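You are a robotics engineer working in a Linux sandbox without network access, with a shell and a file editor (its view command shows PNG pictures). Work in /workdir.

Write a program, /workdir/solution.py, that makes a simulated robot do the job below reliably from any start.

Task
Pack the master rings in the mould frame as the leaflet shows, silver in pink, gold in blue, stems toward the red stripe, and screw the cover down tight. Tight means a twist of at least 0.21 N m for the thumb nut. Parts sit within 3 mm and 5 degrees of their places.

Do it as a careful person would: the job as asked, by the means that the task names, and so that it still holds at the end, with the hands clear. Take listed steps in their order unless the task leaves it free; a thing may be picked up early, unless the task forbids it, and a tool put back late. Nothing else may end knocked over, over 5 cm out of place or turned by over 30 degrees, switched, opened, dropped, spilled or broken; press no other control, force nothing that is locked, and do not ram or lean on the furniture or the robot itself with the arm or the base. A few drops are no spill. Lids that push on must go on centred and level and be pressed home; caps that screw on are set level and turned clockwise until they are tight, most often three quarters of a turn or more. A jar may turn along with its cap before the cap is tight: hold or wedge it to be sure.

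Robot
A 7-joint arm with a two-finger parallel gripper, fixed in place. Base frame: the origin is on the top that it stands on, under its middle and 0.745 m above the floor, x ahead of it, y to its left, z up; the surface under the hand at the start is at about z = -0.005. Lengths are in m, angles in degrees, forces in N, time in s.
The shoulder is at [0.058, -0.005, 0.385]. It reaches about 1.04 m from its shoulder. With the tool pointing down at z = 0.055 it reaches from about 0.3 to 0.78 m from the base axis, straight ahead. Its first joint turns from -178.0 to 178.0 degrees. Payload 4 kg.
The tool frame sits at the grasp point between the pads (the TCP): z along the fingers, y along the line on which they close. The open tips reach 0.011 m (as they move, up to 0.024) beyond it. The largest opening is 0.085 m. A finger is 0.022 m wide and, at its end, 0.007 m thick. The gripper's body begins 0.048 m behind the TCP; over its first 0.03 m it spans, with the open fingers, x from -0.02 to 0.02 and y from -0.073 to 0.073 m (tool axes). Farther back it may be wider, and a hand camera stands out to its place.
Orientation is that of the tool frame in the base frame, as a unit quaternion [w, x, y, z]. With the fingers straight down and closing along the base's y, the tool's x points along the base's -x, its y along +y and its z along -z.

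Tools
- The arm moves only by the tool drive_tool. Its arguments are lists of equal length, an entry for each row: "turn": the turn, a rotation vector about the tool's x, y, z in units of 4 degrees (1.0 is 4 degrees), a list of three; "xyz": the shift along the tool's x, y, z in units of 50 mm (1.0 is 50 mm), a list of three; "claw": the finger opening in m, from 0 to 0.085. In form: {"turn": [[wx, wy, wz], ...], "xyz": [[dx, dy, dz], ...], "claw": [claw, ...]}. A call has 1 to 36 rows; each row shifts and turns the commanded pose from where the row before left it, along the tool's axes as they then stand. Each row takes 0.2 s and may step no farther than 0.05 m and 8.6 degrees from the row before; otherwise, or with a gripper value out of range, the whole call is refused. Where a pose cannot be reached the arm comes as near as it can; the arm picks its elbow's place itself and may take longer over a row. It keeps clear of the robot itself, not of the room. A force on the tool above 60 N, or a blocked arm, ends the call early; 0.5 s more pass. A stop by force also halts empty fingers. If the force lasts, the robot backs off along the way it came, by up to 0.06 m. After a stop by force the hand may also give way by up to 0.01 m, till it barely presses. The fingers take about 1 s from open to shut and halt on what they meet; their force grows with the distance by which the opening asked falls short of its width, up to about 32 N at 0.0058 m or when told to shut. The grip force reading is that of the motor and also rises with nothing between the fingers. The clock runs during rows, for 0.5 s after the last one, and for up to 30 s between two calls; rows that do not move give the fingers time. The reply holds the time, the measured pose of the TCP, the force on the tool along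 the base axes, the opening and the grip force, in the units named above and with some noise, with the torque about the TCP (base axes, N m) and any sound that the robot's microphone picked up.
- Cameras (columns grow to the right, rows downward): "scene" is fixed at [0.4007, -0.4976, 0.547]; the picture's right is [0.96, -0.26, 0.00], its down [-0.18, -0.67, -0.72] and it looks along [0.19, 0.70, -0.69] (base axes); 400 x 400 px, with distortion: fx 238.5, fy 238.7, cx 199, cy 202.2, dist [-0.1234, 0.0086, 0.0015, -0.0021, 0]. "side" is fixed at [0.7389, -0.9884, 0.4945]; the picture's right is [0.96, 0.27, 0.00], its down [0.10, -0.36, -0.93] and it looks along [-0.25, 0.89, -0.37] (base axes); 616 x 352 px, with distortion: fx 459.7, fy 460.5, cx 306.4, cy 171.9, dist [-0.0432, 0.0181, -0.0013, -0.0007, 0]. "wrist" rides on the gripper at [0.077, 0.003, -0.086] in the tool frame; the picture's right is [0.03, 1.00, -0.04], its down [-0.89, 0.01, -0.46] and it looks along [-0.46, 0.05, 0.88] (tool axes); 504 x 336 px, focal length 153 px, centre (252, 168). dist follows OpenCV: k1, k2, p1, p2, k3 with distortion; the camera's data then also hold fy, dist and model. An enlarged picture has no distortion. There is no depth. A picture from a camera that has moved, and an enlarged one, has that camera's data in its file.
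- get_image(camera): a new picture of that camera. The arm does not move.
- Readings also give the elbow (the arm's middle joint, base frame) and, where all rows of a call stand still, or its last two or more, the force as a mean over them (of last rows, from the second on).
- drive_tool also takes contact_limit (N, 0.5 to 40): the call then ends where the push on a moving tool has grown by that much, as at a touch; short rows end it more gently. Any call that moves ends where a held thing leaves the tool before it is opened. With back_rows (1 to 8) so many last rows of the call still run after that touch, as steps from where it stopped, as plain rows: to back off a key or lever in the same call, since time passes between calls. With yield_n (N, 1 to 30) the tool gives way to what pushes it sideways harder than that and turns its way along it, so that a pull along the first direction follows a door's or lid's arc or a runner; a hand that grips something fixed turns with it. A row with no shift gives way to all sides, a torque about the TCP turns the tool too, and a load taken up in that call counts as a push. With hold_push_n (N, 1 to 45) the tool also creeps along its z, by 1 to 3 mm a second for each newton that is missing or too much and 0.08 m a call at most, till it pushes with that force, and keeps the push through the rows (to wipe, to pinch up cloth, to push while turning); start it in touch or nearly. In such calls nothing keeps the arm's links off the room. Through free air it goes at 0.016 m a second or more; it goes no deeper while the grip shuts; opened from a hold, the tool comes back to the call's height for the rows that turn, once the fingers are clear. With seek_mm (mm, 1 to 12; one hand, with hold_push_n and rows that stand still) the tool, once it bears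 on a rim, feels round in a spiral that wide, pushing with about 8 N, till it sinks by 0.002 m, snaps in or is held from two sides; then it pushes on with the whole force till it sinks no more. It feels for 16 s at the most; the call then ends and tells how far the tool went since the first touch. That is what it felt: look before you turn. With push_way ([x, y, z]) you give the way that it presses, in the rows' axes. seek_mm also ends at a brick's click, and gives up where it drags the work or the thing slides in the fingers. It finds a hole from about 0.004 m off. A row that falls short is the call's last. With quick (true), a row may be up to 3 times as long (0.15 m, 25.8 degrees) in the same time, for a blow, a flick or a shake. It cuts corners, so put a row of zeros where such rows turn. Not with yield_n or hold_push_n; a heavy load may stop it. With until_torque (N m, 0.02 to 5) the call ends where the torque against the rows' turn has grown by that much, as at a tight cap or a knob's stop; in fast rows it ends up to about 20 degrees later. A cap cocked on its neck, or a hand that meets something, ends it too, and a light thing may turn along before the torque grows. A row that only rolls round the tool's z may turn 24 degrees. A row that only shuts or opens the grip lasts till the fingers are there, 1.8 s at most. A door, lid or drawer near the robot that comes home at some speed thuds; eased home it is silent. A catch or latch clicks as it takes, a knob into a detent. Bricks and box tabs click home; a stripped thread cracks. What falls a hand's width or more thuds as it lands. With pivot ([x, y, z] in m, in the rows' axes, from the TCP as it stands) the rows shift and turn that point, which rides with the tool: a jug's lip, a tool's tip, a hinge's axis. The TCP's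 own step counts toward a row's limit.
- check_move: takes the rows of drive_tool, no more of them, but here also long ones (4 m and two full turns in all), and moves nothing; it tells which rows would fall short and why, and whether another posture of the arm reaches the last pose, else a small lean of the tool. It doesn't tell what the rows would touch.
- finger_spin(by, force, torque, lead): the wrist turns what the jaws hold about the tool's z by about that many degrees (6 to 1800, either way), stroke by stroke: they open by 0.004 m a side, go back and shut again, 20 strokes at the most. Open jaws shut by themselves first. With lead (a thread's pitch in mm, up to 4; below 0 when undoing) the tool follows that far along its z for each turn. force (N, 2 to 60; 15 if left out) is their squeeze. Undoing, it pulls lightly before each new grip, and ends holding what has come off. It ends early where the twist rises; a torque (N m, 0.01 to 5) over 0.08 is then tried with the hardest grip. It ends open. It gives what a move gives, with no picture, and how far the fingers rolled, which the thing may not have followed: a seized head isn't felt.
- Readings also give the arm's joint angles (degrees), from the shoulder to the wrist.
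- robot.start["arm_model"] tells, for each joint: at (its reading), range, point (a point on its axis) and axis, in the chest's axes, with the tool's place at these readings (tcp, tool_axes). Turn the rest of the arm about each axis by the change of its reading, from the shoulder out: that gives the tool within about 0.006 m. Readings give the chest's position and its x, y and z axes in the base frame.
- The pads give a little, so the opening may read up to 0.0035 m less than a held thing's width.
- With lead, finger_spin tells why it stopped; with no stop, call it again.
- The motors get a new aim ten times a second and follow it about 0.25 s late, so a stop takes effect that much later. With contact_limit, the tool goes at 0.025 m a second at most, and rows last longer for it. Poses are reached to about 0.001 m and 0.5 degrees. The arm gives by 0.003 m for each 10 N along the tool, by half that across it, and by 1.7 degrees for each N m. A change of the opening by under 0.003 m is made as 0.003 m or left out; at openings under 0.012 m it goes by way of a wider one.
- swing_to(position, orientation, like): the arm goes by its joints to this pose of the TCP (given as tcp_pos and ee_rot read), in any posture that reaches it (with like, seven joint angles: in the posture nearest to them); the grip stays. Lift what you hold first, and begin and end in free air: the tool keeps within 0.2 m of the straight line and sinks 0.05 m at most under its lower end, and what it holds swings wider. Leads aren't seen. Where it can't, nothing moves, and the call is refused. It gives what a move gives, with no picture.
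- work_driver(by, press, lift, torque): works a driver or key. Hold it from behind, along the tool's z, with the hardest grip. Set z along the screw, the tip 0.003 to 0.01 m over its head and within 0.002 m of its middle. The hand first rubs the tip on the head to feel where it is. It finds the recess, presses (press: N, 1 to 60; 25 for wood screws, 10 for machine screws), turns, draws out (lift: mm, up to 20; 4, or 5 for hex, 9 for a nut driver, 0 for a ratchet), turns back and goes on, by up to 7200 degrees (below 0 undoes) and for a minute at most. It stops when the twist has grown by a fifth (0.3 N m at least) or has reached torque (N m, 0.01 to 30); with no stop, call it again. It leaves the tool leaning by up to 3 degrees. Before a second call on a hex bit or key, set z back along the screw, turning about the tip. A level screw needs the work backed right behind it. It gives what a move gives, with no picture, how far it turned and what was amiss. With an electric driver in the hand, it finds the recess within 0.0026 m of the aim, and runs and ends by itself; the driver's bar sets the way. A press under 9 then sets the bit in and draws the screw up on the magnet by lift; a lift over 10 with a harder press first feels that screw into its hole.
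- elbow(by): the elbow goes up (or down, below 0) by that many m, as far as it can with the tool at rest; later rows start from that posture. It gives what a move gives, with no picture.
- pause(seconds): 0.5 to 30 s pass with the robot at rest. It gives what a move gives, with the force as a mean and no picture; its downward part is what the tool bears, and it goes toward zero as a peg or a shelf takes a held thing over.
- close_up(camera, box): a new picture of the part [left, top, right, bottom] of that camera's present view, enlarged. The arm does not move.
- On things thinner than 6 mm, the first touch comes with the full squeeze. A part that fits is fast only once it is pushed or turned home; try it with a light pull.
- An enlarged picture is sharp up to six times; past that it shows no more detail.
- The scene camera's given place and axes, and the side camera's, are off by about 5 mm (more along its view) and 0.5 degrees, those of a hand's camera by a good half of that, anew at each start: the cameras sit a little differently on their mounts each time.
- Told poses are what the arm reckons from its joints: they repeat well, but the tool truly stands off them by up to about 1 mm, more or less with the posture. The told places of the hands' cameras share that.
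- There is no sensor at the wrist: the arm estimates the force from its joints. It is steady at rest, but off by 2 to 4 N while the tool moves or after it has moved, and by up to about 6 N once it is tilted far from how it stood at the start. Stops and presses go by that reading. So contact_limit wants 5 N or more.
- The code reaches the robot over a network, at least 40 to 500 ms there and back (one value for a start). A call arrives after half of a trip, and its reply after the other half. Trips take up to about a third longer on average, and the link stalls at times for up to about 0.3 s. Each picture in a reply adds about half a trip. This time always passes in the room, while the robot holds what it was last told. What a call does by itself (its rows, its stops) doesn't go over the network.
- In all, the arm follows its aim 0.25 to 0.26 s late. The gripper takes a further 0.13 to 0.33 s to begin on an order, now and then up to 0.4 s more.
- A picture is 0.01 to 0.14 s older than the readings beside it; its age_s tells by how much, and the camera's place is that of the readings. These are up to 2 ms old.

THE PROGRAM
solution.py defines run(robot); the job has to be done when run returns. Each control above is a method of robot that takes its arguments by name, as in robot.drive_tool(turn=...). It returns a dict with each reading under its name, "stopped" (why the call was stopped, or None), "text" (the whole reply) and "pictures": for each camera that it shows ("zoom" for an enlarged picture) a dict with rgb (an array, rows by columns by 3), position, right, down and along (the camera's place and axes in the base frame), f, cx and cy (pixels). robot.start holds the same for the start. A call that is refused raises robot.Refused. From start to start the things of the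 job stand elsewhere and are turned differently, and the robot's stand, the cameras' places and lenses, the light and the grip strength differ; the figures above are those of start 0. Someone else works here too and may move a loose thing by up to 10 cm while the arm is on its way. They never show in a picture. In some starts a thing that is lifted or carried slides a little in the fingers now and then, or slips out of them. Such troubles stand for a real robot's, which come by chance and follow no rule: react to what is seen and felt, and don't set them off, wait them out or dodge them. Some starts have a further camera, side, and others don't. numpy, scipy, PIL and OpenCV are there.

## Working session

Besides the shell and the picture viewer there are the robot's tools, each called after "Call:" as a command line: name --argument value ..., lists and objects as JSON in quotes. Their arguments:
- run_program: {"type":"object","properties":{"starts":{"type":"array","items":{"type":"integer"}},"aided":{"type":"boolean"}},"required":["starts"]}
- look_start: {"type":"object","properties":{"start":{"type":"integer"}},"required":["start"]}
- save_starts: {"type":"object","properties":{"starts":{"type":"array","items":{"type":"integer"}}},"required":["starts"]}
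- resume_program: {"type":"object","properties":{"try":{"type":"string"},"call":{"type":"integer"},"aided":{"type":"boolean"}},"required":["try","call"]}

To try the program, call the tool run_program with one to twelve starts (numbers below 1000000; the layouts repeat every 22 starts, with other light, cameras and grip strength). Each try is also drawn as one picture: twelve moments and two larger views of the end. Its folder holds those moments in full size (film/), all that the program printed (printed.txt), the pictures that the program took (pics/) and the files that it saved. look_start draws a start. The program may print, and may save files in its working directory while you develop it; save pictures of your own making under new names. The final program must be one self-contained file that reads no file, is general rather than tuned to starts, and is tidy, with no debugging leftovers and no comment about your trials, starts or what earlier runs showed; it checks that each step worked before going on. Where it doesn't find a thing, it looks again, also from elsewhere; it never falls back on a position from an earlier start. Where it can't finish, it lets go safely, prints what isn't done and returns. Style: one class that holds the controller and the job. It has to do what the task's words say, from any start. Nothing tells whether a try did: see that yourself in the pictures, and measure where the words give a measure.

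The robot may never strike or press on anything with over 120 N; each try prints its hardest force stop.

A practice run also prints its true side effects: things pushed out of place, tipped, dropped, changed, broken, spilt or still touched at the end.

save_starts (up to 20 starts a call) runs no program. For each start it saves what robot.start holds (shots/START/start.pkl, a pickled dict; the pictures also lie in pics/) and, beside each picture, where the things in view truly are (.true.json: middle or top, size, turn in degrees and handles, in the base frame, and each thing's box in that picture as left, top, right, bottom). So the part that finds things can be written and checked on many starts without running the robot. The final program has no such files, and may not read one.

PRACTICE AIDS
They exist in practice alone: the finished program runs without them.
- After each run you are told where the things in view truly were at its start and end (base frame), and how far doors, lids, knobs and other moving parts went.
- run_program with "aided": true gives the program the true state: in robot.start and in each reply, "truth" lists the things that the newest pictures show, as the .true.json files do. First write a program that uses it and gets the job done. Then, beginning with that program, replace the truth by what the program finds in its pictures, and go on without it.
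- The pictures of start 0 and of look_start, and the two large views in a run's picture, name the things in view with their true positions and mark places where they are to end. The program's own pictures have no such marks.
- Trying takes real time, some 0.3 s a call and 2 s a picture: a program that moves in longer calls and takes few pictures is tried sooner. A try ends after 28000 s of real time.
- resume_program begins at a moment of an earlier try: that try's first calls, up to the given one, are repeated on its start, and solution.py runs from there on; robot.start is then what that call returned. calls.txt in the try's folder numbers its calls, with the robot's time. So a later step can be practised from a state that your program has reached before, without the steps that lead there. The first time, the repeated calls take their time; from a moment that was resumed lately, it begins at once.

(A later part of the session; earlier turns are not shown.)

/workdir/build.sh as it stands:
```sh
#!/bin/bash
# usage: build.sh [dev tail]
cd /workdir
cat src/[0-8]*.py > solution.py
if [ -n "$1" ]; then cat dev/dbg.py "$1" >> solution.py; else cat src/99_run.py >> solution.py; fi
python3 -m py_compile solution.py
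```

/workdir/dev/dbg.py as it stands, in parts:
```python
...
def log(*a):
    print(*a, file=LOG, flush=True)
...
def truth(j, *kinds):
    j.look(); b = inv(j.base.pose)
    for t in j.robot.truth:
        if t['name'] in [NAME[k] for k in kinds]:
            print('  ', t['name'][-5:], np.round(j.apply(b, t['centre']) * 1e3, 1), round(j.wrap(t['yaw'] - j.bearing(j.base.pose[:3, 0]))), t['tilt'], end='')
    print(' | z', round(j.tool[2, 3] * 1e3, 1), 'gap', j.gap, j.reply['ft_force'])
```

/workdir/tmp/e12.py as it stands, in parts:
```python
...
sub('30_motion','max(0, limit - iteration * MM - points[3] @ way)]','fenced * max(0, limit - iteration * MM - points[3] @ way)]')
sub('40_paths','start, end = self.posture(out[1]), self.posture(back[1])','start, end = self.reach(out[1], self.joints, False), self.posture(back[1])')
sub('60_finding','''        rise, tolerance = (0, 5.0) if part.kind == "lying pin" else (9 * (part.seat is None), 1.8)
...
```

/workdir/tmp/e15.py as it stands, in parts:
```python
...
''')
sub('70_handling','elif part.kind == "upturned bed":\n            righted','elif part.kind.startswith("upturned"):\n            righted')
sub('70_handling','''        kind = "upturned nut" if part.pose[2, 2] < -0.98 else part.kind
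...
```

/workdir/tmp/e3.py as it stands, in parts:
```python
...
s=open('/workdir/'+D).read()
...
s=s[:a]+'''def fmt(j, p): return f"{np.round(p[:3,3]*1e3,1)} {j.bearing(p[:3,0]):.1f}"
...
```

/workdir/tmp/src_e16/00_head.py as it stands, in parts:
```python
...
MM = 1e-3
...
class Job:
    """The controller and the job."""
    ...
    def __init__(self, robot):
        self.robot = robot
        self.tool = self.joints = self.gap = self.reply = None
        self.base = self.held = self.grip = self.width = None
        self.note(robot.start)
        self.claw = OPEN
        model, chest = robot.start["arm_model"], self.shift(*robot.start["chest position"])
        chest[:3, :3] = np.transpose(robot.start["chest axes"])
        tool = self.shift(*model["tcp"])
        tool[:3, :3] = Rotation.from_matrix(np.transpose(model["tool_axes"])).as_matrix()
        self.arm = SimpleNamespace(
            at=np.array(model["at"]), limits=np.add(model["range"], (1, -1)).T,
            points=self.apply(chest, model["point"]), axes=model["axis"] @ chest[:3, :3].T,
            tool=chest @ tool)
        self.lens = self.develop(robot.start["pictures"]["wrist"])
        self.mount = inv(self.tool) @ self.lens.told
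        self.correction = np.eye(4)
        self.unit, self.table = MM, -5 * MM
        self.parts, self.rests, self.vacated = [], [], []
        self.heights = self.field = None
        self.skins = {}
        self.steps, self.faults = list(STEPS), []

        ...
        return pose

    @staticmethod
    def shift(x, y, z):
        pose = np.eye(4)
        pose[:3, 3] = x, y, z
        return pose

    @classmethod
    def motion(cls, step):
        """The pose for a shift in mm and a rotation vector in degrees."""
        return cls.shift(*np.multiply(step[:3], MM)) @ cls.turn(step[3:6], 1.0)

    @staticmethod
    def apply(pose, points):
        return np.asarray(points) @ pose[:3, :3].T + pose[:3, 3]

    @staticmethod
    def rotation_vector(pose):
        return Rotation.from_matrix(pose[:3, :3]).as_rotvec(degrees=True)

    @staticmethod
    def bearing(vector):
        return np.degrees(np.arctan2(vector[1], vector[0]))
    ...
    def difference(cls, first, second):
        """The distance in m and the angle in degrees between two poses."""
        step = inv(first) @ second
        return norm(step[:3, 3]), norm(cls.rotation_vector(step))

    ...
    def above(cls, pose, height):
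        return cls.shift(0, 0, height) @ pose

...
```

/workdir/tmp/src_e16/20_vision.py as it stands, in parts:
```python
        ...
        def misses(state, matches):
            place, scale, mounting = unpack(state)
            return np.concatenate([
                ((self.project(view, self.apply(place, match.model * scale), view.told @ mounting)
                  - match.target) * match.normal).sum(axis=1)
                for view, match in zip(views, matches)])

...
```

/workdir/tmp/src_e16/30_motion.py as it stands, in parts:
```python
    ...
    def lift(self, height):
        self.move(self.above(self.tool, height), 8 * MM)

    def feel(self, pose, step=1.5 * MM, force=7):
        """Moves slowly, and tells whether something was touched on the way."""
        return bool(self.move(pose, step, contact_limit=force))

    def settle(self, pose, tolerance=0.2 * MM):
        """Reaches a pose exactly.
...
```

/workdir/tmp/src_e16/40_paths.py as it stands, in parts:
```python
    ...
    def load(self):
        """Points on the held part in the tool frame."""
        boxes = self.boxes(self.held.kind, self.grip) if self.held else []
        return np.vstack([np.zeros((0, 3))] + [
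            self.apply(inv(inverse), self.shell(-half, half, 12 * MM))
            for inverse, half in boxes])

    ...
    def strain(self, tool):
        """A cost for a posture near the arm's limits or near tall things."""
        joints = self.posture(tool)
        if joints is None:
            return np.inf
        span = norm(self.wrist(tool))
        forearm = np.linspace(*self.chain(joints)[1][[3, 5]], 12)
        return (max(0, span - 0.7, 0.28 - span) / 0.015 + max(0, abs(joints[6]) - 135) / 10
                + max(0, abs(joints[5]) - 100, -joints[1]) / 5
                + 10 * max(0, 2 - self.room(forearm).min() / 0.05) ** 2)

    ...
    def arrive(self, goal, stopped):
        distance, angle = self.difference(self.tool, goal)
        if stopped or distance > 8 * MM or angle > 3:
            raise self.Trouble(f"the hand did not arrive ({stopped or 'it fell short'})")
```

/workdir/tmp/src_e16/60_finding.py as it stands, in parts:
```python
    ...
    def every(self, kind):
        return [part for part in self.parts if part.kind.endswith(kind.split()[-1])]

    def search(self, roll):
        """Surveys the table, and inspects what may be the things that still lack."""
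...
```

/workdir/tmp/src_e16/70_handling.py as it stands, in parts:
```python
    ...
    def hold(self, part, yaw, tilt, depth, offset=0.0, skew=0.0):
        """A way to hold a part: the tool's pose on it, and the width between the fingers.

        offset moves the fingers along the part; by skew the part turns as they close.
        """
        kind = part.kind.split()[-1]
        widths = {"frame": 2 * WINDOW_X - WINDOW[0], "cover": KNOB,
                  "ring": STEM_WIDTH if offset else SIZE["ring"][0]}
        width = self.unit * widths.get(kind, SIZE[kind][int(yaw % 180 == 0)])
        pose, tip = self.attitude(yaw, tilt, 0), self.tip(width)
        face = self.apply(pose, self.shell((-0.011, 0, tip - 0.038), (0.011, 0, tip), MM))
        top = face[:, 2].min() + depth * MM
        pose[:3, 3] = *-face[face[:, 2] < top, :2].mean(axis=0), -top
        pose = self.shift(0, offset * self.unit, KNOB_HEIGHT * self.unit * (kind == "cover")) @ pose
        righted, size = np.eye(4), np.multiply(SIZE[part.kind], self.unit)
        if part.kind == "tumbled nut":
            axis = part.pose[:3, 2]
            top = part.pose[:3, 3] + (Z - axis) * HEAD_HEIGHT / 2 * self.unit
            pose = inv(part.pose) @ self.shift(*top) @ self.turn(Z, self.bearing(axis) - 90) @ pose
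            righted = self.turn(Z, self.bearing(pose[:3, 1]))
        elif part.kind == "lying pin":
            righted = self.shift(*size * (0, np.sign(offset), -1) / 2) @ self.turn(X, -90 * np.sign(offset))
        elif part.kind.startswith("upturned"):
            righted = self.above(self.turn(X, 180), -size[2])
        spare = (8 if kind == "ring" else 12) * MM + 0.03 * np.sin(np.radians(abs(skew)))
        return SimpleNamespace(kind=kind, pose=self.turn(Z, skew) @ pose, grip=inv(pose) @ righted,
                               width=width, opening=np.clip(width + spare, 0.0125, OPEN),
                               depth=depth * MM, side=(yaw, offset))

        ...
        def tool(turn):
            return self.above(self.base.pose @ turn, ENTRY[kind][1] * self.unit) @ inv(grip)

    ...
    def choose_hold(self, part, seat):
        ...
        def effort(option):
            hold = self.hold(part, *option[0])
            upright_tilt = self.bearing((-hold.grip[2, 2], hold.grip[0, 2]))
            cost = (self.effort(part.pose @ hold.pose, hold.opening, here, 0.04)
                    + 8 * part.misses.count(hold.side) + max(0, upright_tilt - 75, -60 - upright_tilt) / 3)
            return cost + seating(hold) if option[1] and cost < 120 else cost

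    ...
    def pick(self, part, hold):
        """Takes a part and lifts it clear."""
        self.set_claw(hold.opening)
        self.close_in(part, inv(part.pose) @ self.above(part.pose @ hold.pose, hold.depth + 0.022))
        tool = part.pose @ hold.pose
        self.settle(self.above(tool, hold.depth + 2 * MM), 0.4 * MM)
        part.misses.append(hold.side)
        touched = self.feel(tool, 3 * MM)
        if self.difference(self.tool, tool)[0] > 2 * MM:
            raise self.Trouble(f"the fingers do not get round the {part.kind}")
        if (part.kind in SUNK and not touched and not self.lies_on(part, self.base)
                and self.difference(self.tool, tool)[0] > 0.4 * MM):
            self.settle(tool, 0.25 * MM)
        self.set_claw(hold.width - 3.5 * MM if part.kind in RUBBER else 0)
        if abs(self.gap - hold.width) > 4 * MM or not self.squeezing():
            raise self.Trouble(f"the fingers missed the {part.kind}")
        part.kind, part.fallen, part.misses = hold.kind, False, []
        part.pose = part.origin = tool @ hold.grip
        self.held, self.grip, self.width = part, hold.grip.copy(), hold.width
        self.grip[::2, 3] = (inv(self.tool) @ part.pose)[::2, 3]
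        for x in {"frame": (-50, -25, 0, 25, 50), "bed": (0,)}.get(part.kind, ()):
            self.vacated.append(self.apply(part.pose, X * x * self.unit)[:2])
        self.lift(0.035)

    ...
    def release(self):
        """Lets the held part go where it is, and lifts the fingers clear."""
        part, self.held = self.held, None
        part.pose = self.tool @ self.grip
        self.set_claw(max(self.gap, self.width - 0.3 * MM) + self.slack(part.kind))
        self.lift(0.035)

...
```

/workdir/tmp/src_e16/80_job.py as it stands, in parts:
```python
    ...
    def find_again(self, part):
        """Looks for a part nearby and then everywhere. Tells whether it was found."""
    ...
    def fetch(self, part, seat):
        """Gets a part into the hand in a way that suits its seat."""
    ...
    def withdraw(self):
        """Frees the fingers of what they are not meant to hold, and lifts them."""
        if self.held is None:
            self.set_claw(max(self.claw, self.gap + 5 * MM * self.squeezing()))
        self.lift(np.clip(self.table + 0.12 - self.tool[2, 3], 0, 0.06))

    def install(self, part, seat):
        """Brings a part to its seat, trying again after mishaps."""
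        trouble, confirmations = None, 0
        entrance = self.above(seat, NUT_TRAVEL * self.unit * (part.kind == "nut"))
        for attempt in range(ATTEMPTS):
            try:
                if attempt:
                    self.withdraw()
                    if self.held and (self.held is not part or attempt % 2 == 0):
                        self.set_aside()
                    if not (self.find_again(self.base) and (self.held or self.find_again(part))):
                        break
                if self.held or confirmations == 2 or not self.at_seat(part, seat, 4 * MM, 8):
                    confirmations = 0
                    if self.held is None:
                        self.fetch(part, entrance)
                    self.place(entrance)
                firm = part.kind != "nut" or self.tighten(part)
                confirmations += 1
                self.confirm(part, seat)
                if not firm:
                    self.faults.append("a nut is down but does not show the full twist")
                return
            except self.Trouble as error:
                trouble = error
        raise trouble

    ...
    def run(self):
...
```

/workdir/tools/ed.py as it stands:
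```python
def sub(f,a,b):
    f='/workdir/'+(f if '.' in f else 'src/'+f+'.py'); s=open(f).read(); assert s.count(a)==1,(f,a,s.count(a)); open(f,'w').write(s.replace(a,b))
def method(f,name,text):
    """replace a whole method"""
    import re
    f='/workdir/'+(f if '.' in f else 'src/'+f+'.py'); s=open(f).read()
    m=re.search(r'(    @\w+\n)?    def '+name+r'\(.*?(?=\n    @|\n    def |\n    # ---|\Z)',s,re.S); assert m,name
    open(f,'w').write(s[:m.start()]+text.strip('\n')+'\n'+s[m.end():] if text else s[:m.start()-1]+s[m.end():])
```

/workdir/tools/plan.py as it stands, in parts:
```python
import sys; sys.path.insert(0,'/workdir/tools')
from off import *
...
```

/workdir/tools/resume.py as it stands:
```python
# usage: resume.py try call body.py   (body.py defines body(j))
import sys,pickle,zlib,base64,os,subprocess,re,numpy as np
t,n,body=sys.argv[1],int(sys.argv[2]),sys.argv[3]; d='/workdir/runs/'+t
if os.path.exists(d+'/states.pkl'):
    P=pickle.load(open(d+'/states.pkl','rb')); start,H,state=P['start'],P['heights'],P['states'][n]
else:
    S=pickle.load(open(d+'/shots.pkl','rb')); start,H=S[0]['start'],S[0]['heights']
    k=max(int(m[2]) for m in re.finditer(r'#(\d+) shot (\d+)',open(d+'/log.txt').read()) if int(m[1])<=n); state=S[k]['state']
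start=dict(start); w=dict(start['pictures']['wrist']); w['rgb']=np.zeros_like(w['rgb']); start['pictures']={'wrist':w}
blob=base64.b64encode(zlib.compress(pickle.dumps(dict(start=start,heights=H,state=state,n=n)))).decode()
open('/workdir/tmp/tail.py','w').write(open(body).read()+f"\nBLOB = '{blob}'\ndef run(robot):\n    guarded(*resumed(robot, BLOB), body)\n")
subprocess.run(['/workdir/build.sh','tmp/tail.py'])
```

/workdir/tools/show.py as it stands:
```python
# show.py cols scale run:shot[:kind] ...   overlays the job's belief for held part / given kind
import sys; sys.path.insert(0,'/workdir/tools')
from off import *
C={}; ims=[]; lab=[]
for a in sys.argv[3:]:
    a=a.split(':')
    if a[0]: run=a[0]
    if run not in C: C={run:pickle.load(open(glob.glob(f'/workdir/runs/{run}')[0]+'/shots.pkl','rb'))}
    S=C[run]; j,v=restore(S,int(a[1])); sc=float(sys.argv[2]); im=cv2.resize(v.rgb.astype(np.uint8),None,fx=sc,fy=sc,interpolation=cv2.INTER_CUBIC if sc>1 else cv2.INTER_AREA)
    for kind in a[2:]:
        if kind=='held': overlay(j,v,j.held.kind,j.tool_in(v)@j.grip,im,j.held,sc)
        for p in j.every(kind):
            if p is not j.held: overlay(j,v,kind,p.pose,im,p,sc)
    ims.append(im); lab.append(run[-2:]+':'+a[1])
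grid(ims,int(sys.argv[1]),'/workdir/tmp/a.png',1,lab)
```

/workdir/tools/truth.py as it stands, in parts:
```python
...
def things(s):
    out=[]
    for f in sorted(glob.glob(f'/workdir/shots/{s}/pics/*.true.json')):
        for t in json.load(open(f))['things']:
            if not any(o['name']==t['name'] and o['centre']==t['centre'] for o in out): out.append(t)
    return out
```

```bash
cd /workdir && L=runs/046_start84/log.txt; sed -n '1117,1127p;1216,1222p' $L | cut -c1-190; k=$(sed -n '1107,1127p' $L | grep shot | tail -1 | cut -d' ' -f3); python3 tools/show.py 3 1 046_start84:$((k-1)):ring :$k:ring:block :253:ring 046_start83:180:ring :203:ring :204:ring
```

```text
DBG sight ring silver r0.015 [ 702.3 -290.9    0.2] 157.4 [0.97 1.  ] cpu 0.0
DBG measure ring [ 702.2 -291.2    0.7] 157.4 True TRUE [-0.7  0.   0.1] yaw 179.6 tilt 180/1 cpu 0.0
DBG close_in ring [ 702.2 -291.2    0.7] 157.4 TRUE [-0.7 -0.   0.1] yaw 179.6 tilt 180/1 cpu 0.2
#860 t1303.0 assemble/install/fetch/pick/settle 4  [ 703.5 -290.8   27.2] q [-22  82   4  27   1  72 -91] F [1.3, 3.0, -0.1] M [-0.47, 0.24, -0.14] gap 29.5 0.1 
#861 t1304.6 assemble/install/fetch/pick/settle 4  [ 702.7 -291.    27.8] q [-22  82   4  29   1  71 -91] F [2.0, 3.1, 0.8] M [-0.44, 0.25, -0.05] gap 29.5 0.0 
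#862 t1306.0 assemble/install/fetch/pick/settle 4  [ 703.2 -290.9   28.2] q [-22  82   4  28   1  71 -91] F [0.4, 0.9, 0.7] M [-0.3, 0.09, -0.08] gap 29.5 0.0 
#863 t1307.5 assemble/install/fetch/pick/settle 4  [ 703.4 -291.    27.2] q [-22  82   4  28   1  72 -90] F [-0.3, 0.5, 0.2] M [-0.13, -0.11, -0.2] gap 29.5 0.0 
#864 t1308.9 assemble/install/fetch/pick/settle 4  [ 702.6 -290.2   26.9] q [-22  82   4  28   1  71 -91] F [1.7, 1.0, -0.4] M [-0.11, 0.21, -0.01] gap 29.5 0.0 
#865 t1310.3 assemble/install/fetch/pick/settle 4  [ 703.  -290.2   27.8] q [-22  82   4  29   1  71 -91] F [0.8, -1.2, 0.8] M [-0.02, 0.09, -0.12] gap 29.5 0.0 
#866 t1311.6 assemble/install/fetch/pick/feel 3 {'contact_limit': 7} [ 704.2 -290.7   25.6] q [-22  82   4  28   1  71 -91] F [-0.3, 1.2, 6.4] M [-0.24, 0.06, -0.13] gap 30.2 0.9 
DBG TROUBLE the fingers do not get round the ring run/run/assemble/install/fetch/pick
DBG close_in ring [ 702.4 -291.2    0.4] 157.4 TRUE [-0.5  0.1  0.5] yaw 179.6 tilt 180/0 cpu 0.2
#929 t1403.6 assemble/install/fetch/pick/settle 4  [ 703.9 -290.5   27.5] q [-21  80   3  32   2  68 -92] F [1.8, -0.7, -0.1] M [0.06, 0.32, -0.1] gap 29.5 0.1 
#930 t1405.0 assemble/install/fetch/pick/settle 4  [ 702.8 -290.3   27.4] q [-21  80   3  32   2  68 -92] F [0.7, -0.2, 0.2] M [-0.06, 0.1, -0.08] gap 29.5 0.1 
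#931 t1406.5 assemble/install/fetch/pick/settle 4  [ 703.2 -289.8   26.9] q [-22  80   3  32   2  68 -91] F [0.7, 1.4, 0.6] M [-0.3, 0.17, 0.0] gap 29.5 0.1 
#932 t1408.0 assemble/install/fetch/pick/settle 4  [ 702.5 -290.5   27.6] q [-21  80   3  34   2  66 -92] F [0.5, 3.0, -0.6] M [-0.41, 0.08, -0.12] gap 29.5 0.1 
#933 t1409.2 assemble/install/fetch/pick/feel 3 {'contact_limit': 7} [ 703.9 -290.2   26.3] q [-21  81   3  32   2  68 -91] F [0.4, 2.6, 5.3] M [-0.28, 0.23, -0.17] gap 30.2 0.9 
DBG TROUBLE the fingers do not get round the ring run/run/assemble/install/fetch/pick
```

View /workdir/tmp/a.png

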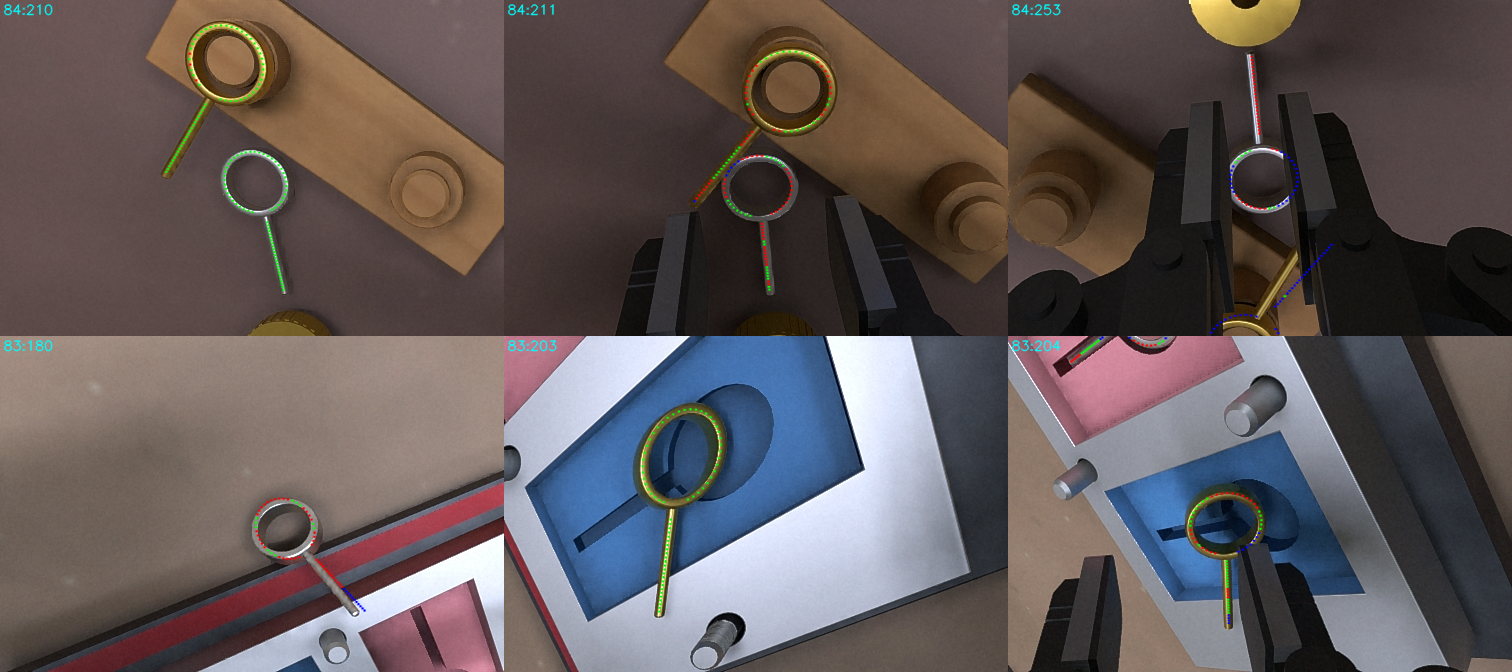

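```bash
cd /workdir && python3 - <<'E'
import sys; sys.path.insert(0,'/workdir/tools')
from ed import *
sub('00_head','''    @classmethod
    def box(cls''','''    @classmethod
    def backed(cls, tool, distance):
        """The tool raised within the plane between its fingers."""
        way = Z - tool[:3, 1] * tool[2, 1]
        return cls.shift(*distance * way / norm(way)) @ tool

    @classmethod
    def box(cls''')
sub('00_head','self.parts, self.rests, self.vacated = [], [], []','self.parts, self.rests, self.vacated, self.unreached = [], [], [], []')
sub('70_handling','inv(part.pose) @ self.above(part.pose @ hold.pose, hold.depth + 0.022))','inv(part.pose) @ self.backed(part.pose @ hold.pose, hold.depth + 0.022))')
sub('70_handling','''        self.settle(self.above(tool, hold.depth + 2 * MM), 0.4 * MM)''','''        self.settle(self.backed(tool, hold.depth + 2 * MM), 0.4 * MM)''')
sub('70_handling','side=(yaw, offset))','side=(yaw % 180, offset))')
sub('70_handling','+ 8 * part.misses.count','+ 13 * part.misses.count')
sub('40_paths','''        """A cost for a posture near the arm's limits or near tall things."""''','''        """A cost for a posture near the arm's limits, near tall things, or near one that failed."""''')
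sub('40_paths','''        return (max(0, span - 0.7, 0.28 - span) / 0.015 + max(0, abs(joints[6]) - 135) / 10
                + max(0, abs(joints[5]) - 100, -joints[1]) / 5
''','''        failures = sum(np.less(self.difference(tool, goal), (0.1, 25)).all() for goal in self.unreached)
        return (max(0, span - 0.7, 0.28 - span) / 0.015 + (max(0, abs(joints[6]) - 135) / 10) ** 2
                + max(0, abs(joints[5]) - 100, -joints[1]) / 5 + 8 * failures
''')
sub('40_paths','''angle > 3:
''','''angle > 3:
            self.unreached.append(goal)
''')
sub('80_job','trouble, confirmations = None, 0\n','trouble, confirmations, self.unreached = None, 0, []\n')
E
sed -n '/def resumed/,/^def guarded/p' dev/dbg.py; cat > tmp/body.py <<'E'
def body(j):
    j.unreached = []; j.take_stock = lambda: None; j.steps = j.steps[:1]
    del j.take_stock
    Job.take_stock = lambda s: None
    j.run(); truth(j, 'ring', 'bed')
E
sed -n '1137,1139p' runs/046_start83/log.txt | cut -c1-100; sed -n '1107,1109p' runs/046_start84/log.txt | cut -c1-100; python3 tools/resume.py 046_start83 881 tmp/body.py
```

```text
def resumed(robot, blob):
    import zlib, base64
    d = pickle.loads(zlib.decompress(base64.b64decode(blob)))
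    spy = Spy(robot); spy.start = d['start']; spy.n = d['n']; j = spy.job = Job(spy)
    vars(j).update(pickle.loads(d['state'])); j.heights = d['heights']; j.map_room(0.03)
    if 'tcp_pos' in robot.start: j.note(robot.start)
    else: j.rest()
    return spy, j
def guarded(spy, j, body):
DBG choose_hold ring yaw 90 tilt 0 direct True cpu 0.6
#881 t1747.1 assemble/install/fetch/pick/set_claw 2  [456.7 140.8 135.3] q [ 19  38   0 111   1  31 
#882 t1748.5 assemble/install/fetch/pick/close_in/face/try_travel 2  [456.7 141.  135.4] q [ 19  38 
DBG choose_hold ring yaw 90 tilt 5 direct True cpu 0.2
#852 t1288.0 assemble/install/fetch/pick/set_claw 2  [ 660.  -302.3  111.9] q [-27  66  -2  49   2  
#853 t1289.1 assemble/install/fetch/pick/close_in/face/try_travel 2  [ 660.1 -302.3  111.9] q [-27  
```

Call:
resume_program --try "046_start83" --call 881 --aided true

```text
start 83: the program ran to its end; ended at 2557 s after 416 calls; force stops 0; side effects: none; picture: runs/047_start83/film.png
truly, at the start (base frame, m): mould clamp base middle [0.497, 0.109, 0.021], turned -176.0 degrees; double mould frame middle [0.322, 0.311, 0.003], turned 24.0 degrees; cover plate middle [0.779, 0.083, 0.007], turned -125.0 degrees; guide pin middle [0.628, 0.329, 0.017], turned 39.0 degrees; rubber bed middle [0.142, 0.496, 0.0], turned -43.0 degrees; master ring middle [0.48, 0.386, 0.018], turned -36.0 degrees; rubber pad middle [0.145, 0.34, 0.008], turned -37.0 degrees; guide pin middle [0.665, 0.314, 0.017], turned 101.0 degrees; rubber bed middle [-0.014, 0.49, 0.0], turned -24.0 degrees; master ring middle [0.531, 0.352, 0.018], turned -32.0 degrees; rubber pad middle [0.886, 0.301, 0.008], turned 12.0 degrees; thumb nut middle [0.755, 0.419, 0.001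], turned 53.0 degrees; thumb nut middle [0.65, 0.108, 0.001], turned -101.0 degrees; talc jar middle [0.086, 0.588, 0.043], turned 36.0 degrees; leaflet middle [0.516, 0.551, 0.122], turned -1.0 degrees; wooden block middle [0.145, 0.34, -0.001], turned -37.0 degrees
truly, at the end (base frame, m): mould clamp base middle [0.493, 0.092, 0.021], turned -180.0 degrees; double mould frame middle [0.494, 0.091, 0.017], turned 0.0 degrees; cover plate middle [0.779, 0.083, 0.007], turned -125.0 degrees; guide pin middle [0.494, 0.053, 0.019], turned 30.0 degrees; rubber bed middle [0.53, 0.176, 0.008], turned 176.0 degrees; master ring middle [0.459, 0.299, -0.003], turned 137.0 degrees; rubber pad middle [0.145, 0.34, 0.008], turned -37.0 degrees; guide pin middle [0.493, 0.129, 0.019], turned -120.0 degrees; rubber bed middle [0.461, 0.091, 0.013], turned -180.0 degrees; master ring middle [0.481, 0.128, 0.028], turned 177.0 degrees; rubber pad middle [0.886, 0.301, 0.008], turned 12.0 degrees; thumb nut middle [0.755, 0.419, 0.001], turned 53.0 degrees; thumb nut middle [0.65, 0.108, 0.001], turned -101.0 degrees; ring rest middle [0.513, 0.38, 0.006], turned -32.0 degrees; pin block middle [0.688, 0.304, 0.002], turned -23.0 degrees; leaflet middle [0.516, 0.551, 0.122], turned -1.0 degrees
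Not done: the ring has moved; not in place: gold ring.
   r bed [-37.3 -84.3   0.8] -4 14    ring [  33.3 -207.5  -10.2] -43 0   r bed [32.   0.5  5.8] 0 0    ring [ 11.8 -36.5  20.8] -3 28 | z 113.4 gap 0.0308 [0.8, -0.9, -1.3]
real 527 cpu 108 MB 213
```

```bash
cd /workdir && grep -E 'TROUBLE|find_again ring|choose_hold|close_in ring' runs/047_start83/log.txt | cut -c1-130; python3 tools/resume.py 046_start84 852 tmp/body.py
```

```text
DBG choose_hold ring yaw 90 tilt 0 direct True cpu 0.6
DBG TROUBLE the ring is not where it was run/run/assemble/install/fetch/pick/close_in
DBG find_again ring True [461.8  78.6  23.2] -178.1 cpu 8.4
DBG TROUBLE the ring does not sit in its place run/run/assemble/install/confirm
DBG find_again ring True [460.4  78.6  23.9] -174.1 cpu 6.9
DBG TROUBLE the ring does not sit in its place run/run/assemble/install/confirm
DBG find_again ring True [461.4  78.8  24.1] 179.6 cpu 7.3
DBG choose_hold ring yaw -125 tilt 35 direct False cpu 0.7
DBG TROUBLE the ring has moved run/run/assemble/install/fetch/pick/close_in
DBG find_again ring True [461.5  77.5  22.5] -179.6 cpu 7.3
DBG TROUBLE the ring does not sit in its place run/run/assemble/install/confirm
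DBG find_again ring True [476.8 166.   -2. ] 162.5 cpu 24.0
DBG choose_hold ring yaw 90 tilt 5 direct True cpu 0.6
DBG close_in ring [477.1 166.9  -1.5] 162.3 TRUE [0.3 0.4 1.9] yaw 0.7 tilt 0/3 cpu 0.2
DBG TROUBLE the ring slipped out of the fingers run/run/assemble/install/fetch/pick/lift/move/follow/note
DBG find_again ring True [476.8 166.2  -0.7] 161.0 cpu 0.3
DBG choose_hold ring yaw 90 tilt 0 direct True cpu 0.6
DBG close_in ring [477.1 166.5  -1.3] 161.3 TRUE [-0.3 -0.2  1.3] yaw -0.3 tilt 0/0 cpu 0.5
DBG TROUBLE the ring does not sit in its place run/run/assemble/install/confirm
DBG find_again ring True [479.9 113.1  28.8] 177.8 cpu 7.8
DBG choose_hold ring yaw 90 tilt 5 direct True cpu 0.1
DBG TROUBLE the ring has moved run/run/assemble/install/fetch/pick/close_in
DBG find_again ring True [480.4 113.9  31.6] 178.0 cpu 14.8
DBG choose_hold ring yaw 90 tilt 10 direct True cpu 0.1
DBG TROUBLE the ring has moved run/run/assemble/install/fetch/pick/close_in
```

Call:
resume_program --try "046_start84" --call 852 --aided true

```text
start 84: the program ran to its end; ended at 1727 s after 283 calls; force stops 0; side effects: none; picture: runs/048_start84/film.png
truly, at the start (base frame, m): mould clamp base middle [0.339, -0.202, 0.021], turned -15.0 degrees; double mould frame middle [0.24, 0.015, 0.004], turned -63.0 degrees; cover plate middle [0.393, -0.43, 0.007], turned -74.0 degrees; guide pin middle [0.612, -0.134, 0.017], turned 62.0 degrees; rubber bed middle [0.439, 0.002, 0.0], turned -39.0 degrees; master ring middle [0.668, -0.258, 0.018], turned 118.0 degrees; rubber pad middle [0.381, 0.149, 0.011], turned -19.0 degrees; guide pin middle [0.575, -0.124, 0.017], turned -113.0 degrees; rubber bed middle [0.312, 0.244, 0.0], turned -103.0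 degrees; master ring middle [0.693, -0.314, 0.018], turned 114.0 degrees; rubber pad middle [0.595, -0.356, 0.011], turned -75.0 degrees; thumb nut middle [0.681, -0.478, 0.002], turned -23.0 degrees; thumb nut middle [0.725, -0.239, 0.002], turned -55.0 degrees; wooden block middle [0.595, -0.356, 0.001], turned -75.0 degrees; pin block middle [0.552, -0.118, 0.002], turned 165.0 degrees; ring rest middle [0.667, -0.292, 0.007], turned 114.0 degrees
truly, at the end (base frame, m): mould clamp base middle [0.339, -0.202, 0.021], turned -15.0 degrees; double mould frame middle [0.339, -0.202, 0.017], turned 165.0 degrees; cover plate middle [0.393, -0.43, 0.007], turned -74.0 degrees; guide pin middle [0.348, -0.167, 0.019], turned -15.0 degrees; rubber bed middle [0.31, -0.194, 0.014], turned -15.0 degrees; master ring middle [0.712, -0.271, 0.004], turned -22.0 degrees; rubber pad middle [0.381, 0.149, 0.011], turned -19.0 degrees; guide pin middle [0.33, -0.236, 0.019], turned 135.0 degrees; rubber bed middle [0.369, -0.21, 0.014], turned -15.0 degrees; master ring middle [0.691, -0.314, 0.018], turned 120.0 degrees; rubber pad middle [0.595, -0.356, 0.011], turned -75.0 degrees; thumb nut middle [0.681, -0.478, 0.002], turned -23.0 degrees; thumb nut middle [0.725, -0.239, 0.002], turned -55.0 degrees; ring rest middle [0.667, -0.292, 0.007], turned 114.0 degrees; wooden block middle [0.595, -0.356, 0.001], turned -75.0 degrees; mould carton middle [0.862, -0.228, 0.03], turned -107.0 degrees
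Not done: the fingers do not get round the ring; not in place: silver ring.
   r bed [-29.4   0.2   6.2] 0 0    ring [378.7  31.   -3.8] -7 164   r bed [31.7  0.2  6.2] 0 0    ring [369.7 -16.   10.1] 135 0 | z 83.9 gap 0.0299 [0.2, 2.1, -0.4]
real 236 cpu 26 MB 212
```

```bash
cd /workdir && grep -E 'TROUBLE|find_again ring|choose_hold|close_in ring' runs/048_start84/log.txt | cut -c1-130
```

```text
DBG choose_hold ring yaw 90 tilt 5 direct True cpu 0.2
DBG close_in ring [ 702.3 -291.2    0.8] 157.5 TRUE [-0.6  0.1  0.1] yaw 179.5 tilt 180/1 cpu 0.2
DBG TROUBLE the fingers do not get round the ring run/run/assemble/install/fetch/pick
DBG find_again ring True [ 702.4 -291.3   -0.3] 157.5 cpu 0.4
DBG choose_hold ring yaw 90 tilt 5 direct True cpu 0.4
DBG close_in ring [ 702.4 -291.1    0.2] 157.4 TRUE [-0.5  0.1  0.7] yaw 179.6 tilt 180/0 cpu 0.2
DBG TROUBLE the fingers do not get round the ring run/run/assemble/install/fetch/pick
DBG find_again ring True [ 702.4 -291.3    0.6] 157.5 cpu 0.4
DBG choose_hold ring yaw 55 tilt 5 direct False cpu 0.4
DBG close_in ring [ 702.1 -291.3    0.6] 157.4 TRUE [-0.7 -0.1  0.3] yaw 179.6 tilt 180/0 cpu 0.2
DBG TROUBLE the fingers do not get round the ring run/run/assemble/install/fetch/pick
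DBG find_again ring True [ 702.5 -291.4   -0.2] 157.4 cpu 0.4
DBG choose_hold ring yaw 125 tilt 0 direct False cpu 0.4
DBG close_in ring [ 702.4 -291.1    0.5] 157.3 TRUE [-0.5  0.2  0.4] yaw 179.7 tilt 180/0 cpu 0.2
DBG TROUBLE the fingers do not get round the ring run/run/assemble/install/fetch/pick
DBG find_again ring True [ 702.3 -291.1    0.1] 157.4 cpu 0.3
DBG choose_hold ring yaw -90 tilt 10 direct True cpu 0.4
DBG close_in ring [ 702.5 -291.1    0.1] 157.5 TRUE [-0.5  0.2  0.9] yaw 179.5 tilt 180/0 cpu 0.2
DBG TROUBLE the ring slipped out of the fingers run/run/assemble/install/fetch/pick/lift/move/follow/note
DBG find_again ring True [ 706.4 -283.8    2.6] 158.0 cpu 0.9
DBG choose_hold ring yaw 90 tilt 10 direct True cpu 0.1
DBG close_in ring [ 706.  -283.9    3.7] 158.6 TRUE [-0.8 -0.3 -0.7] yaw 179.4 tilt 164/16 cpu 0.2
DBG TROUBLE the fingers do not get round the ring run/run/assemble/install/fetch/pick
DBG find_again ring True [ 706.3 -283.7    3.5] 157.7 cpu 0.8
DBG choose_hold ring yaw -90 tilt 15 direct True cpu 0.3
DBG close_in ring [ 706.6 -283.9    2.8] 158.6 TRUE [-0.3 -0.3  0.2] yaw 179.4 tilt 164/16 cpu 0.2
DBG TROUBLE the fingers do not get round the ring run/run/assemble/install/fetch/pick
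DBG find_again ring True [ 706.3 -283.6    4.2] 154.9 cpu 0.5
DBG choose_hold ring yaw 90 tilt 0 direct True cpu 0.3
DBG TROUBLE the ring has moved run/run/assemble/install/fetch/pick/close_in
DBG find_again ring True [ 706.5 -283.7    3.3] 158.7 cpu 0.9
DBG choose_hold ring yaw 90 tilt 10 direct True cpu 0.3
DBG close_in ring [ 706.1 -284.2    3.8] 158.8 TRUE [-0.7 -0.5 -0.8] yaw 179.2 tilt 164/16 cpu 0.2
DBG TROUBLE the fingers do not get round the ring run/run/assemble/install/fetch/pick
```

```bash
cd /workdir && L=runs/047_start83/log.txt; head -24 $L | cut -c1-200; python3 - <<'E'
import re,numpy as np
for l in open('/workdir/runs/047_start83/log.txt'):
    m=re.search(r'F \[([^\]]*)\]',l)
    if m and np.linalg.norm(eval(m[1]))>11: print(l[:220].strip())
E
```

```text
DBG choose_hold ring yaw 90 tilt 0 direct True cpu 0.6
#882 t1749.6 assemble/install/fetch/pick/set_claw 2  [456.8 141.  135.2] q [ 19  38   0 111   1  31 -97] F [1.9, -0.6, -1.1] M [0.22, 0.37, -0.03] gap 30.8 0.2 
#883 t1751.0 assemble/install/fetch/pick/close_in/face/try_travel 2  [456.8 141.1 135.2] q [ 19  38   0 111   1  31 -97] F [1.9, -0.6, -1.0] M [0.22, 0.37, -0.04] gap 30.8 0.0 
#884 t1754.3 assemble/install/fetch/pick/close_in/face/try_travel/swing 0  [517.1  59.7 109.8] q [   5   41   -1  123   45   -2 -102] F [1.0, -1.0, 1.5] M [0.11, 0.21, 0.1] gap 30.8 0.0 
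#885 t1757.7 assemble/install/fetch/pick/close_in/face/try_travel/swing 0  [394.6 144.1 135.9] q [ -10   43   -2  136   87  -36 -105] F [0.4, -0.4, 0.1] M [0.22, 0.04, 0.15] gap 30.8 0.1 
#886 t1759.2 assemble/install/fetch/pick/close_in/face/try_travel/swing/rest 0 {'seconds': 0.5} [394.8 144.1 135.8] q [ -10   43   -2  136   87  -36 -105] F [0.2, -0.3, 0.1] M [0.19, 0.02, 0.13] gap 3
#887 t1760.6 assemble/install/fetch/pick/close_in/face/try_travel 2  [393.7 144.6 135.9] q [ -10   43   -2  136   87  -36 -105] F [0.2, 0.5, 0.2] M [0.02, 0.03, 0.08] gap 30.8 0.2 
#888 shot 0 assemble/install/fetch/pick/close_in/sight/look
DBG sight ring gold r0.015 NONE TRUE [-44.3  -0.2 -69.7] yaw -78.0 tilt 0/38 cpu 0.2
#889 t1763.0 assemble/install/fetch/pick/close_in/inspect/face/try_travel 2  [393.8 144.5 135.9] q [ -10   43   -2  136   87  -36 -105] F [0.2, 0.6, 0.3] M [0.0, 0.03, 0.07] gap 30.8 0.0 
#890 t1766.3 assemble/install/fetch/pick/close_in/inspect/face/try_travel/swing 0  [475.4 132.5 116. ] q [ 12  40   2 130  47 -16 -86] F [-1.2, -1.3, 0.9] M [0.15, -0.12, 0.0] gap 30.8 0.0 
#891 t1769.5 assemble/install/fetch/pick/close_in/inspect/face/try_travel/swing 0  [443.6 186.5 124.7] q [ 33  37   6 126  11   3 -71] F [0.9, -1.3, 1.1] M [0.19, 0.16, 0.01] gap 30.8 0.2 
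#892 t1771.0 assemble/install/fetch/pick/close_in/inspect/face/try_travel/swing/rest 0 {'seconds': 0.5} [443.6 186.6 124.6] q [ 33  37   6 126  11   3 -71] F [0.8, -1.3, 1.1] M [0.19, 0.15, 0.01] gap 
#893 t1772.4 assemble/install/fetch/pick/close_in/inspect/face/try_travel 2  [443.7 186.6 124.7] q [ 31  37   4 125  12   4 -71] F [0.6, 0.2, 1.7] M [0.03, 0.18, 0.02] gap 30.8 0.1 
#894 shot 1 assemble/install/fetch/pick/close_in/inspect/sight/look
DBG sight ring gold r0.015 NONE TRUE [-44.3  -0.2 -69.7] yaw -78.0 tilt 0/38 cpu 0.3
#895 t1774.9 assemble/install/fetch/pick/close_in/inspect/face/try_travel 2  [443.7 186.5 124.6] q [ 31  37   4 125  12   4 -71] F [0.7, 0.2, 1.8] M [0.02, 0.19, 0.01] gap 30.8 0.0 
#896 t1777.5 assemble/install/fetch/pick/close_in/inspect/face/try_travel/swing 0  [466.7 100.  125.5] q [ 13  39  -1 112   1  29 -45] F [1.6, 0.0, -0.2] M [0.05, 0.17, -0.02] gap 30.8 0.1 
#897 t1779.0 assemble/install/fetch/pick/close_in/inspect/face/try_travel/swing/rest 0 {'seconds': 0.5} [466.5  99.8 125.4] q [ 13  39  -1 112   1  29 -46] F [1.0, -0.3, -0.4] M [0.07, 0.08, -0.02] ga
#898 t1780.3 assemble/install/fetch/pick/close_in/inspect/face/try_travel 2  [466.4  99.7 123.8] q [ 13  40  -1 112   1  29 -46] F [0.4, -1.0, -0.4] M [0.12, 0.11, 0.04] gap 30.8 0.0 
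#899 shot 2 assemble/install/fetch/pick/close_in/inspect/sight/look
DBG sight ring gold r0.015 NONE TRUE [-44.3  -0.2 -69.7] yaw -78.0 tilt 0/38 cpu 0.5
DBG TROUBLE the ring is not where it was run/run/assemble/install/fetch/pick/close_in
#900 t1782.9 assemble/install/withdraw/set_claw 2  [466.5  99.7 123.8] q [ 13  40  -1 112   1  29 -46] F [0.5, -1.0, -0.2] M [0.12, 0.12, 0.05] gap 30.8 0.1 
#1131 t2244.8 assemble/install/fetch/pick/settle 4  [486.3 193.7  30.3] q [  34   56    9   99   -2   28 -136] F [1.4, -0.5, 12.1] M [0.11, 0.12, -0.16] gap 13.5 1.4
#1132 t2246.5 assemble/install/fetch/pick/settle 4  [486.7 193.4  30. ] q [  34   56    9  100   -2   28 -135] F [3.0, -0.6, 15.8] M [0.04, 0.12, -0.14] gap 14.0 1.4
#1133 t2248.3 assemble/install/fetch/pick/settle 4  [488.3 192.5  29.2] q [  34   56    9  100   -2   27 -135] F [5.0, -2.3, 20.4] M [0.26, 0.06, -0.08] gap 15.1 2.7
#1134 t2250.0 assemble/install/fetch/pick/settle 4  [486.8 192.3  29.1] q [  34   56    9  100   -2   27 -135] F [4.4, -2.1, 22.4] M [0.04, -0.27, -0.07] gap 15.1 3.4
#1135 t2251.8 assemble/install/fetch/pick/settle 4  [477.  191.4  19.2] q [  34   57    8   99   -2   28 -134] F [-2.3, 1.5, 14.9] M [0.09, 0.22, -0.14] gap 15.7 0.5
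```

```bash
cd /workdir && L=runs/048_start84/log.txt; grep -E 'pick/feel|pick/lift|pick/set_claw|choose_hold|close_in ring' $L | cut -c1-215 | sed 's/assemble.install.fetch.//' | head -24; python3 - <<'E'
import pickle
P=pickle.load(open('/workdir/runs/046_start84/states.pkl','rb')); s=pickle.loads(P['states'][852]); print(s['table'],s['unit'])
for t in P['start']['truth']: print(t['name'],[round(x,4) for x in t['centre']],t['size'])
E
grep -l "gap 13.0" runs/03*/log.txt runs/046*/log.txt
```

```text
DBG choose_hold ring yaw 90 tilt 5 direct True cpu 0.2
#853 t1289.5 pick/set_claw 2  [ 659.7 -302.3  111.9] q [-27  66  -2  49   2  65  46] F [0.4, 0.1, 0.1] M [-0.01, 0.11, -0.17] gap 29.5 0.2 
DBG close_in ring [ 702.3 -291.2    0.8] 157.5 TRUE [-0.6  0.1  0.1] yaw 179.5 tilt 180/1 cpu 0.2
#862 t1305.5 pick/feel 3 {'contact_limit': 7} [ 704.2 -290.4   25.7] q [-21  82   4  27   2  72 -91] F [-1.2, 5.1, 5.6] M [-0.59, 0.18, -0.06] gap 30.2 1.1 
DBG choose_hold ring yaw 90 tilt 5 direct True cpu 0.4
#884 t1340.8 pick/set_claw 2  [ 676.3 -276.1   95.6] q [-24  59   0  73   1  34  44] F [0.6, -0.3, 0.7] M [0.15, 0.24, -0.13] gap 29.9 0.1 
DBG close_in ring [ 702.4 -291.1    0.2] 157.4 TRUE [-0.5  0.1  0.7] yaw 179.6 tilt 180/0 cpu 0.2
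#896 t1360.8 pick/feel 2 {'contact_limit': 7} [ 704.  -289.9   26.3] q [-22  80   3  32   2  68 -91] F [0.6, -1.8, 5.7] M [0.37, 0.29, -0.11] gap 30.2 1.1 
DBG choose_hold ring yaw 55 tilt 5 direct False cpu 0.4
#918 t1395.5 pick/set_claw 2  [ 676.3 -276.8   94.9] q [-24  59   0  73   1  33  44] F [-0.6, 2.3, -0.9] M [-0.43, 0.14, -0.36] gap 29.2 0.1 
DBG close_in ring [ 702.1 -291.3    0.6] 157.4 TRUE [-0.7 -0.1  0.3] yaw 179.6 tilt 180/0 cpu 0.2
#929 t1415.8 pick/feel 2 {'contact_limit': 7} [ 704.2 -291.1   25.5] q [ -22   85    4   21    0   77 -125] F [-0.2, 0.7, 4.0] M [-0.01, 0.31, -0.08] gap 29.2 0.6 
DBG choose_hold ring yaw 125 tilt 0 direct False cpu 0.4
#951 t1449.9 pick/set_claw 2  [ 676.7 -277.    95.2] q [-25  59  -1  73   2  33  43] F [0.9, 0.1, 0.5] M [-0.16, 0.24, -0.19] gap 29.2 0.1 
DBG close_in ring [ 702.4 -291.1    0.5] 157.3 TRUE [-0.5  0.2  0.4] yaw 179.7 tilt 180/0 cpu 0.2
#961 t1465.8 pick/feel 2 {'contact_limit': 7} [ 702.6 -290.8   26.6] q [-24  81   1  31  -1  68 -53] F [-1.5, 1.6, 0.6] M [-0.23, -0.11, -0.08] gap 29.2 0.3 stopped in row 2: the force on the 
DBG choose_hold ring yaw -90 tilt 10 direct True cpu 0.4
#981 t1494.6 pick/set_claw 2  [ 594.4 -224.3   97.7] q [-23  56   0  77   0  47 -46] F [0.8, 0.6, -0.6] M [-0.14, 0.09, -0.16] gap 11.9 0.3 
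DBG close_in ring [ 702.5 -291.1    0.1] 157.5 TRUE [-0.5  0.2  0.9] yaw 179.5 tilt 180/0 cpu 0.2
#991 t1512.8 pick/feel 3 {'contact_limit': 7} [ 711.  -271.8   20.9] q [-27  82   0  30 -11  69  99] F [1.2, 3.3, 0.6] M [-0.57, 0.29, -0.24] gap 11.9 0.1 
#994 t1517.3 pick/set_claw 2  [ 710.5 -271.2   20.4] q [-27  81   0  32 -10  68  98] F [0.2, -0.3, 2.1] M [-0.05, 0.17, -0.23] gap 2.5 17.5 
#995 t1518.9 pick/lift 5  [ 710.  -270.9   55.3] q [-27  78   0  34 -10  69  98] F [-0.6, 1.5, -1.2] M [-0.37, -0.12, -0.18] gap 0.0 0.8 
DBG TROUBLE the ring slipped out of the fingers run/run/pick/lift/move/follow/note
DBG choose_hold ring yaw 90 tilt 10 direct True cpu 0.1
-0.004780252404633955 0.000971557877279535
mould clamp base [0.339, -0.202, 0.021] [0.179, 0.117, 0.053]
double mould frame [0.24, 0.015, 0.004] [0.166, 0.091, 0.018]
cover plate [0.393, -0.43, 0.007] [0.166, 0.091, 0.025]
guide pin [0.612, -0.134, 0.017] [0.007, 0.007, 0.038]
rubber bed [0.439, 0.002, 0.0] [0.043, 0.068, 0.011]
master ring [0.668, -0.258, 0.018] [0.021, 0.048, 0.006]
rubber pad [0.381, 0.149, 0.011] [0.043, 0.068, 0.006]
guide pin [0.575, -0.124, 0.017] [0.007, 0.007, 0.038]
rubber bed [0.312, 0.244, 0.0] [0.043, 0.068, 0.011]
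master ring [0.693, -0.314, 0.018] [0.021, 0.048, 0.006]
rubber pad [0.595, -0.356, 0.011] [0.043, 0.068, 0.006]
thumb nut [0.681, -0.478, 0.002] [0.028, 0.028, 0.014]
thumb nut [0.725, -0.239, 0.002] [0.028, 0.028, 0.014]
wooden block [0.595, -0.356, 0.001] [0.034, 0.064, 0.013]
pin block [0.552, -0.118, 0.002] [0.16, 0.041, 0.015]
ring rest [0.667, -0.292, 0.007] [0.113, 0.037, 0.024]
runs/046_start84/log.txt
```

```bash
cd /workdir && python3 - <<'E'
import re,glob,collections
C=collections.Counter(); N=collections.Counter()
for f in sorted(glob.glob('runs/*/log.txt')):
    L=open(f).read().split('\n')
    for i,l in enumerate(L):
        m=re.search(r'TROUBLE the (\w+) slipped.*? (run\S*)',l)
        if m and not any('DROP' in x for x in L[i-6:i]):
            st='lift' if 'pick/lift' in l else 'carry' if 'travel' in l else 'near'
            C[m[1],st]+=1
            if m[1]=='ring': print(f,i,L[i-1][:150])
        m=re.search(r'choose_hold (\w+)',l)
        if m: N[m[1]]+=1
print(sorted(C.items())); print(N)
E
```

```text
runs/046_start80/log.txt 801 #625 t902.1 assemble/install/place/close_in/face/try_travel/swing 0  [431.6  86.6 167. ] q [ 13  32   0 116   0  34 -28] F [0.8, -0.4, -2.6] M [-0.12,
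runs/046_start84/log.txt 1459 #1101 t1665.8 assemble/install/fetch/pick/lift 5  [ 711.4 -270.7   56. ] q [-27  78   0  33 -10  70  98] F [1.2, 1.7, -1.1] M [-0.31, 0.16, -0.19] gap
runs/047_start83/log.txt 360 #1142 t2264.0 assemble/install/fetch/pick/lift 5  [483.  191.7  40.3] q [  34   54    9  100   -2   29 -135] F [0.8, -3.4, 2.0] M [0.48, 0.14, -0.16] 
runs/048_start84/log.txt 204 #995 t1518.9 assemble/install/fetch/pick/lift 5  [ 710.  -270.9   55.3] q [-27  78   0  34 -10  69  98] F [-0.6, 1.5, -1.2] M [-0.37, -0.12, -0.18] ga
[(('bed', 'carry'), 6), (('bed', 'lift'), 1), (('bed', 'near'), 4), (('cover', 'lift'), 1), (('frame', 'lift'), 2), (('nut', 'carry'), 5), (('nut', 'lift'), 3), (('nut', 'near'), 1), (('pad', 'carry'), 3), (('pad', 'lift'), 1), (('pad', 'near'), 1), (('ring', 'carry'), 1), (('ring', 'lift'), 3)]
Counter({'ring': 66, 'lying': 58, 'pin': 49, 'bed': 41, 'pad': 41, 'nut': 41, 'frame': 19, 'cover': 13, 'tumbled': 8, 'upturned': 8})
```

```bash
cd /workdir && cat > tmp/body.py <<'E'
def body(j):
    j.unreached = []
    part = j.every('ring')[0]
    for k, (tilt, depth, off) in enumerate([(0,0,0),(0,5.5,-24),(0,5.5,-24),(10,5.8,-24),(10,5.8,-24),(-10,5.8,-24),(0,4.5,-24),(0,5.5,-30),(20,6,-24)]):
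        try:
            if k == 0: j.fetch(part, None); continue
            if part.fallen: j.find_again(part)
            hold = min((j.hold(part, yaw, tilt, depth, off) for yaw in (90, 270)), key=lambda h: j.strain(part.pose @ h.pose))
            j.pick(part, hold); print(k, tilt, depth, off, j.reply['finger_force']); truth(j, 'ring'); j.lift(.03); j.lift(-.03); truth(j, 'ring')
            tool = part.origin @ inv(j.grip); j.feel(j.above(tool, .5 * MM), 3 * MM); j.release()
        except j.Trouble as e: print(k, e); j.withdraw(); part.fallen = True
E
python3 tools/resume.py 031_start47 367 tmp/body.py
```

```text
(no output)
```

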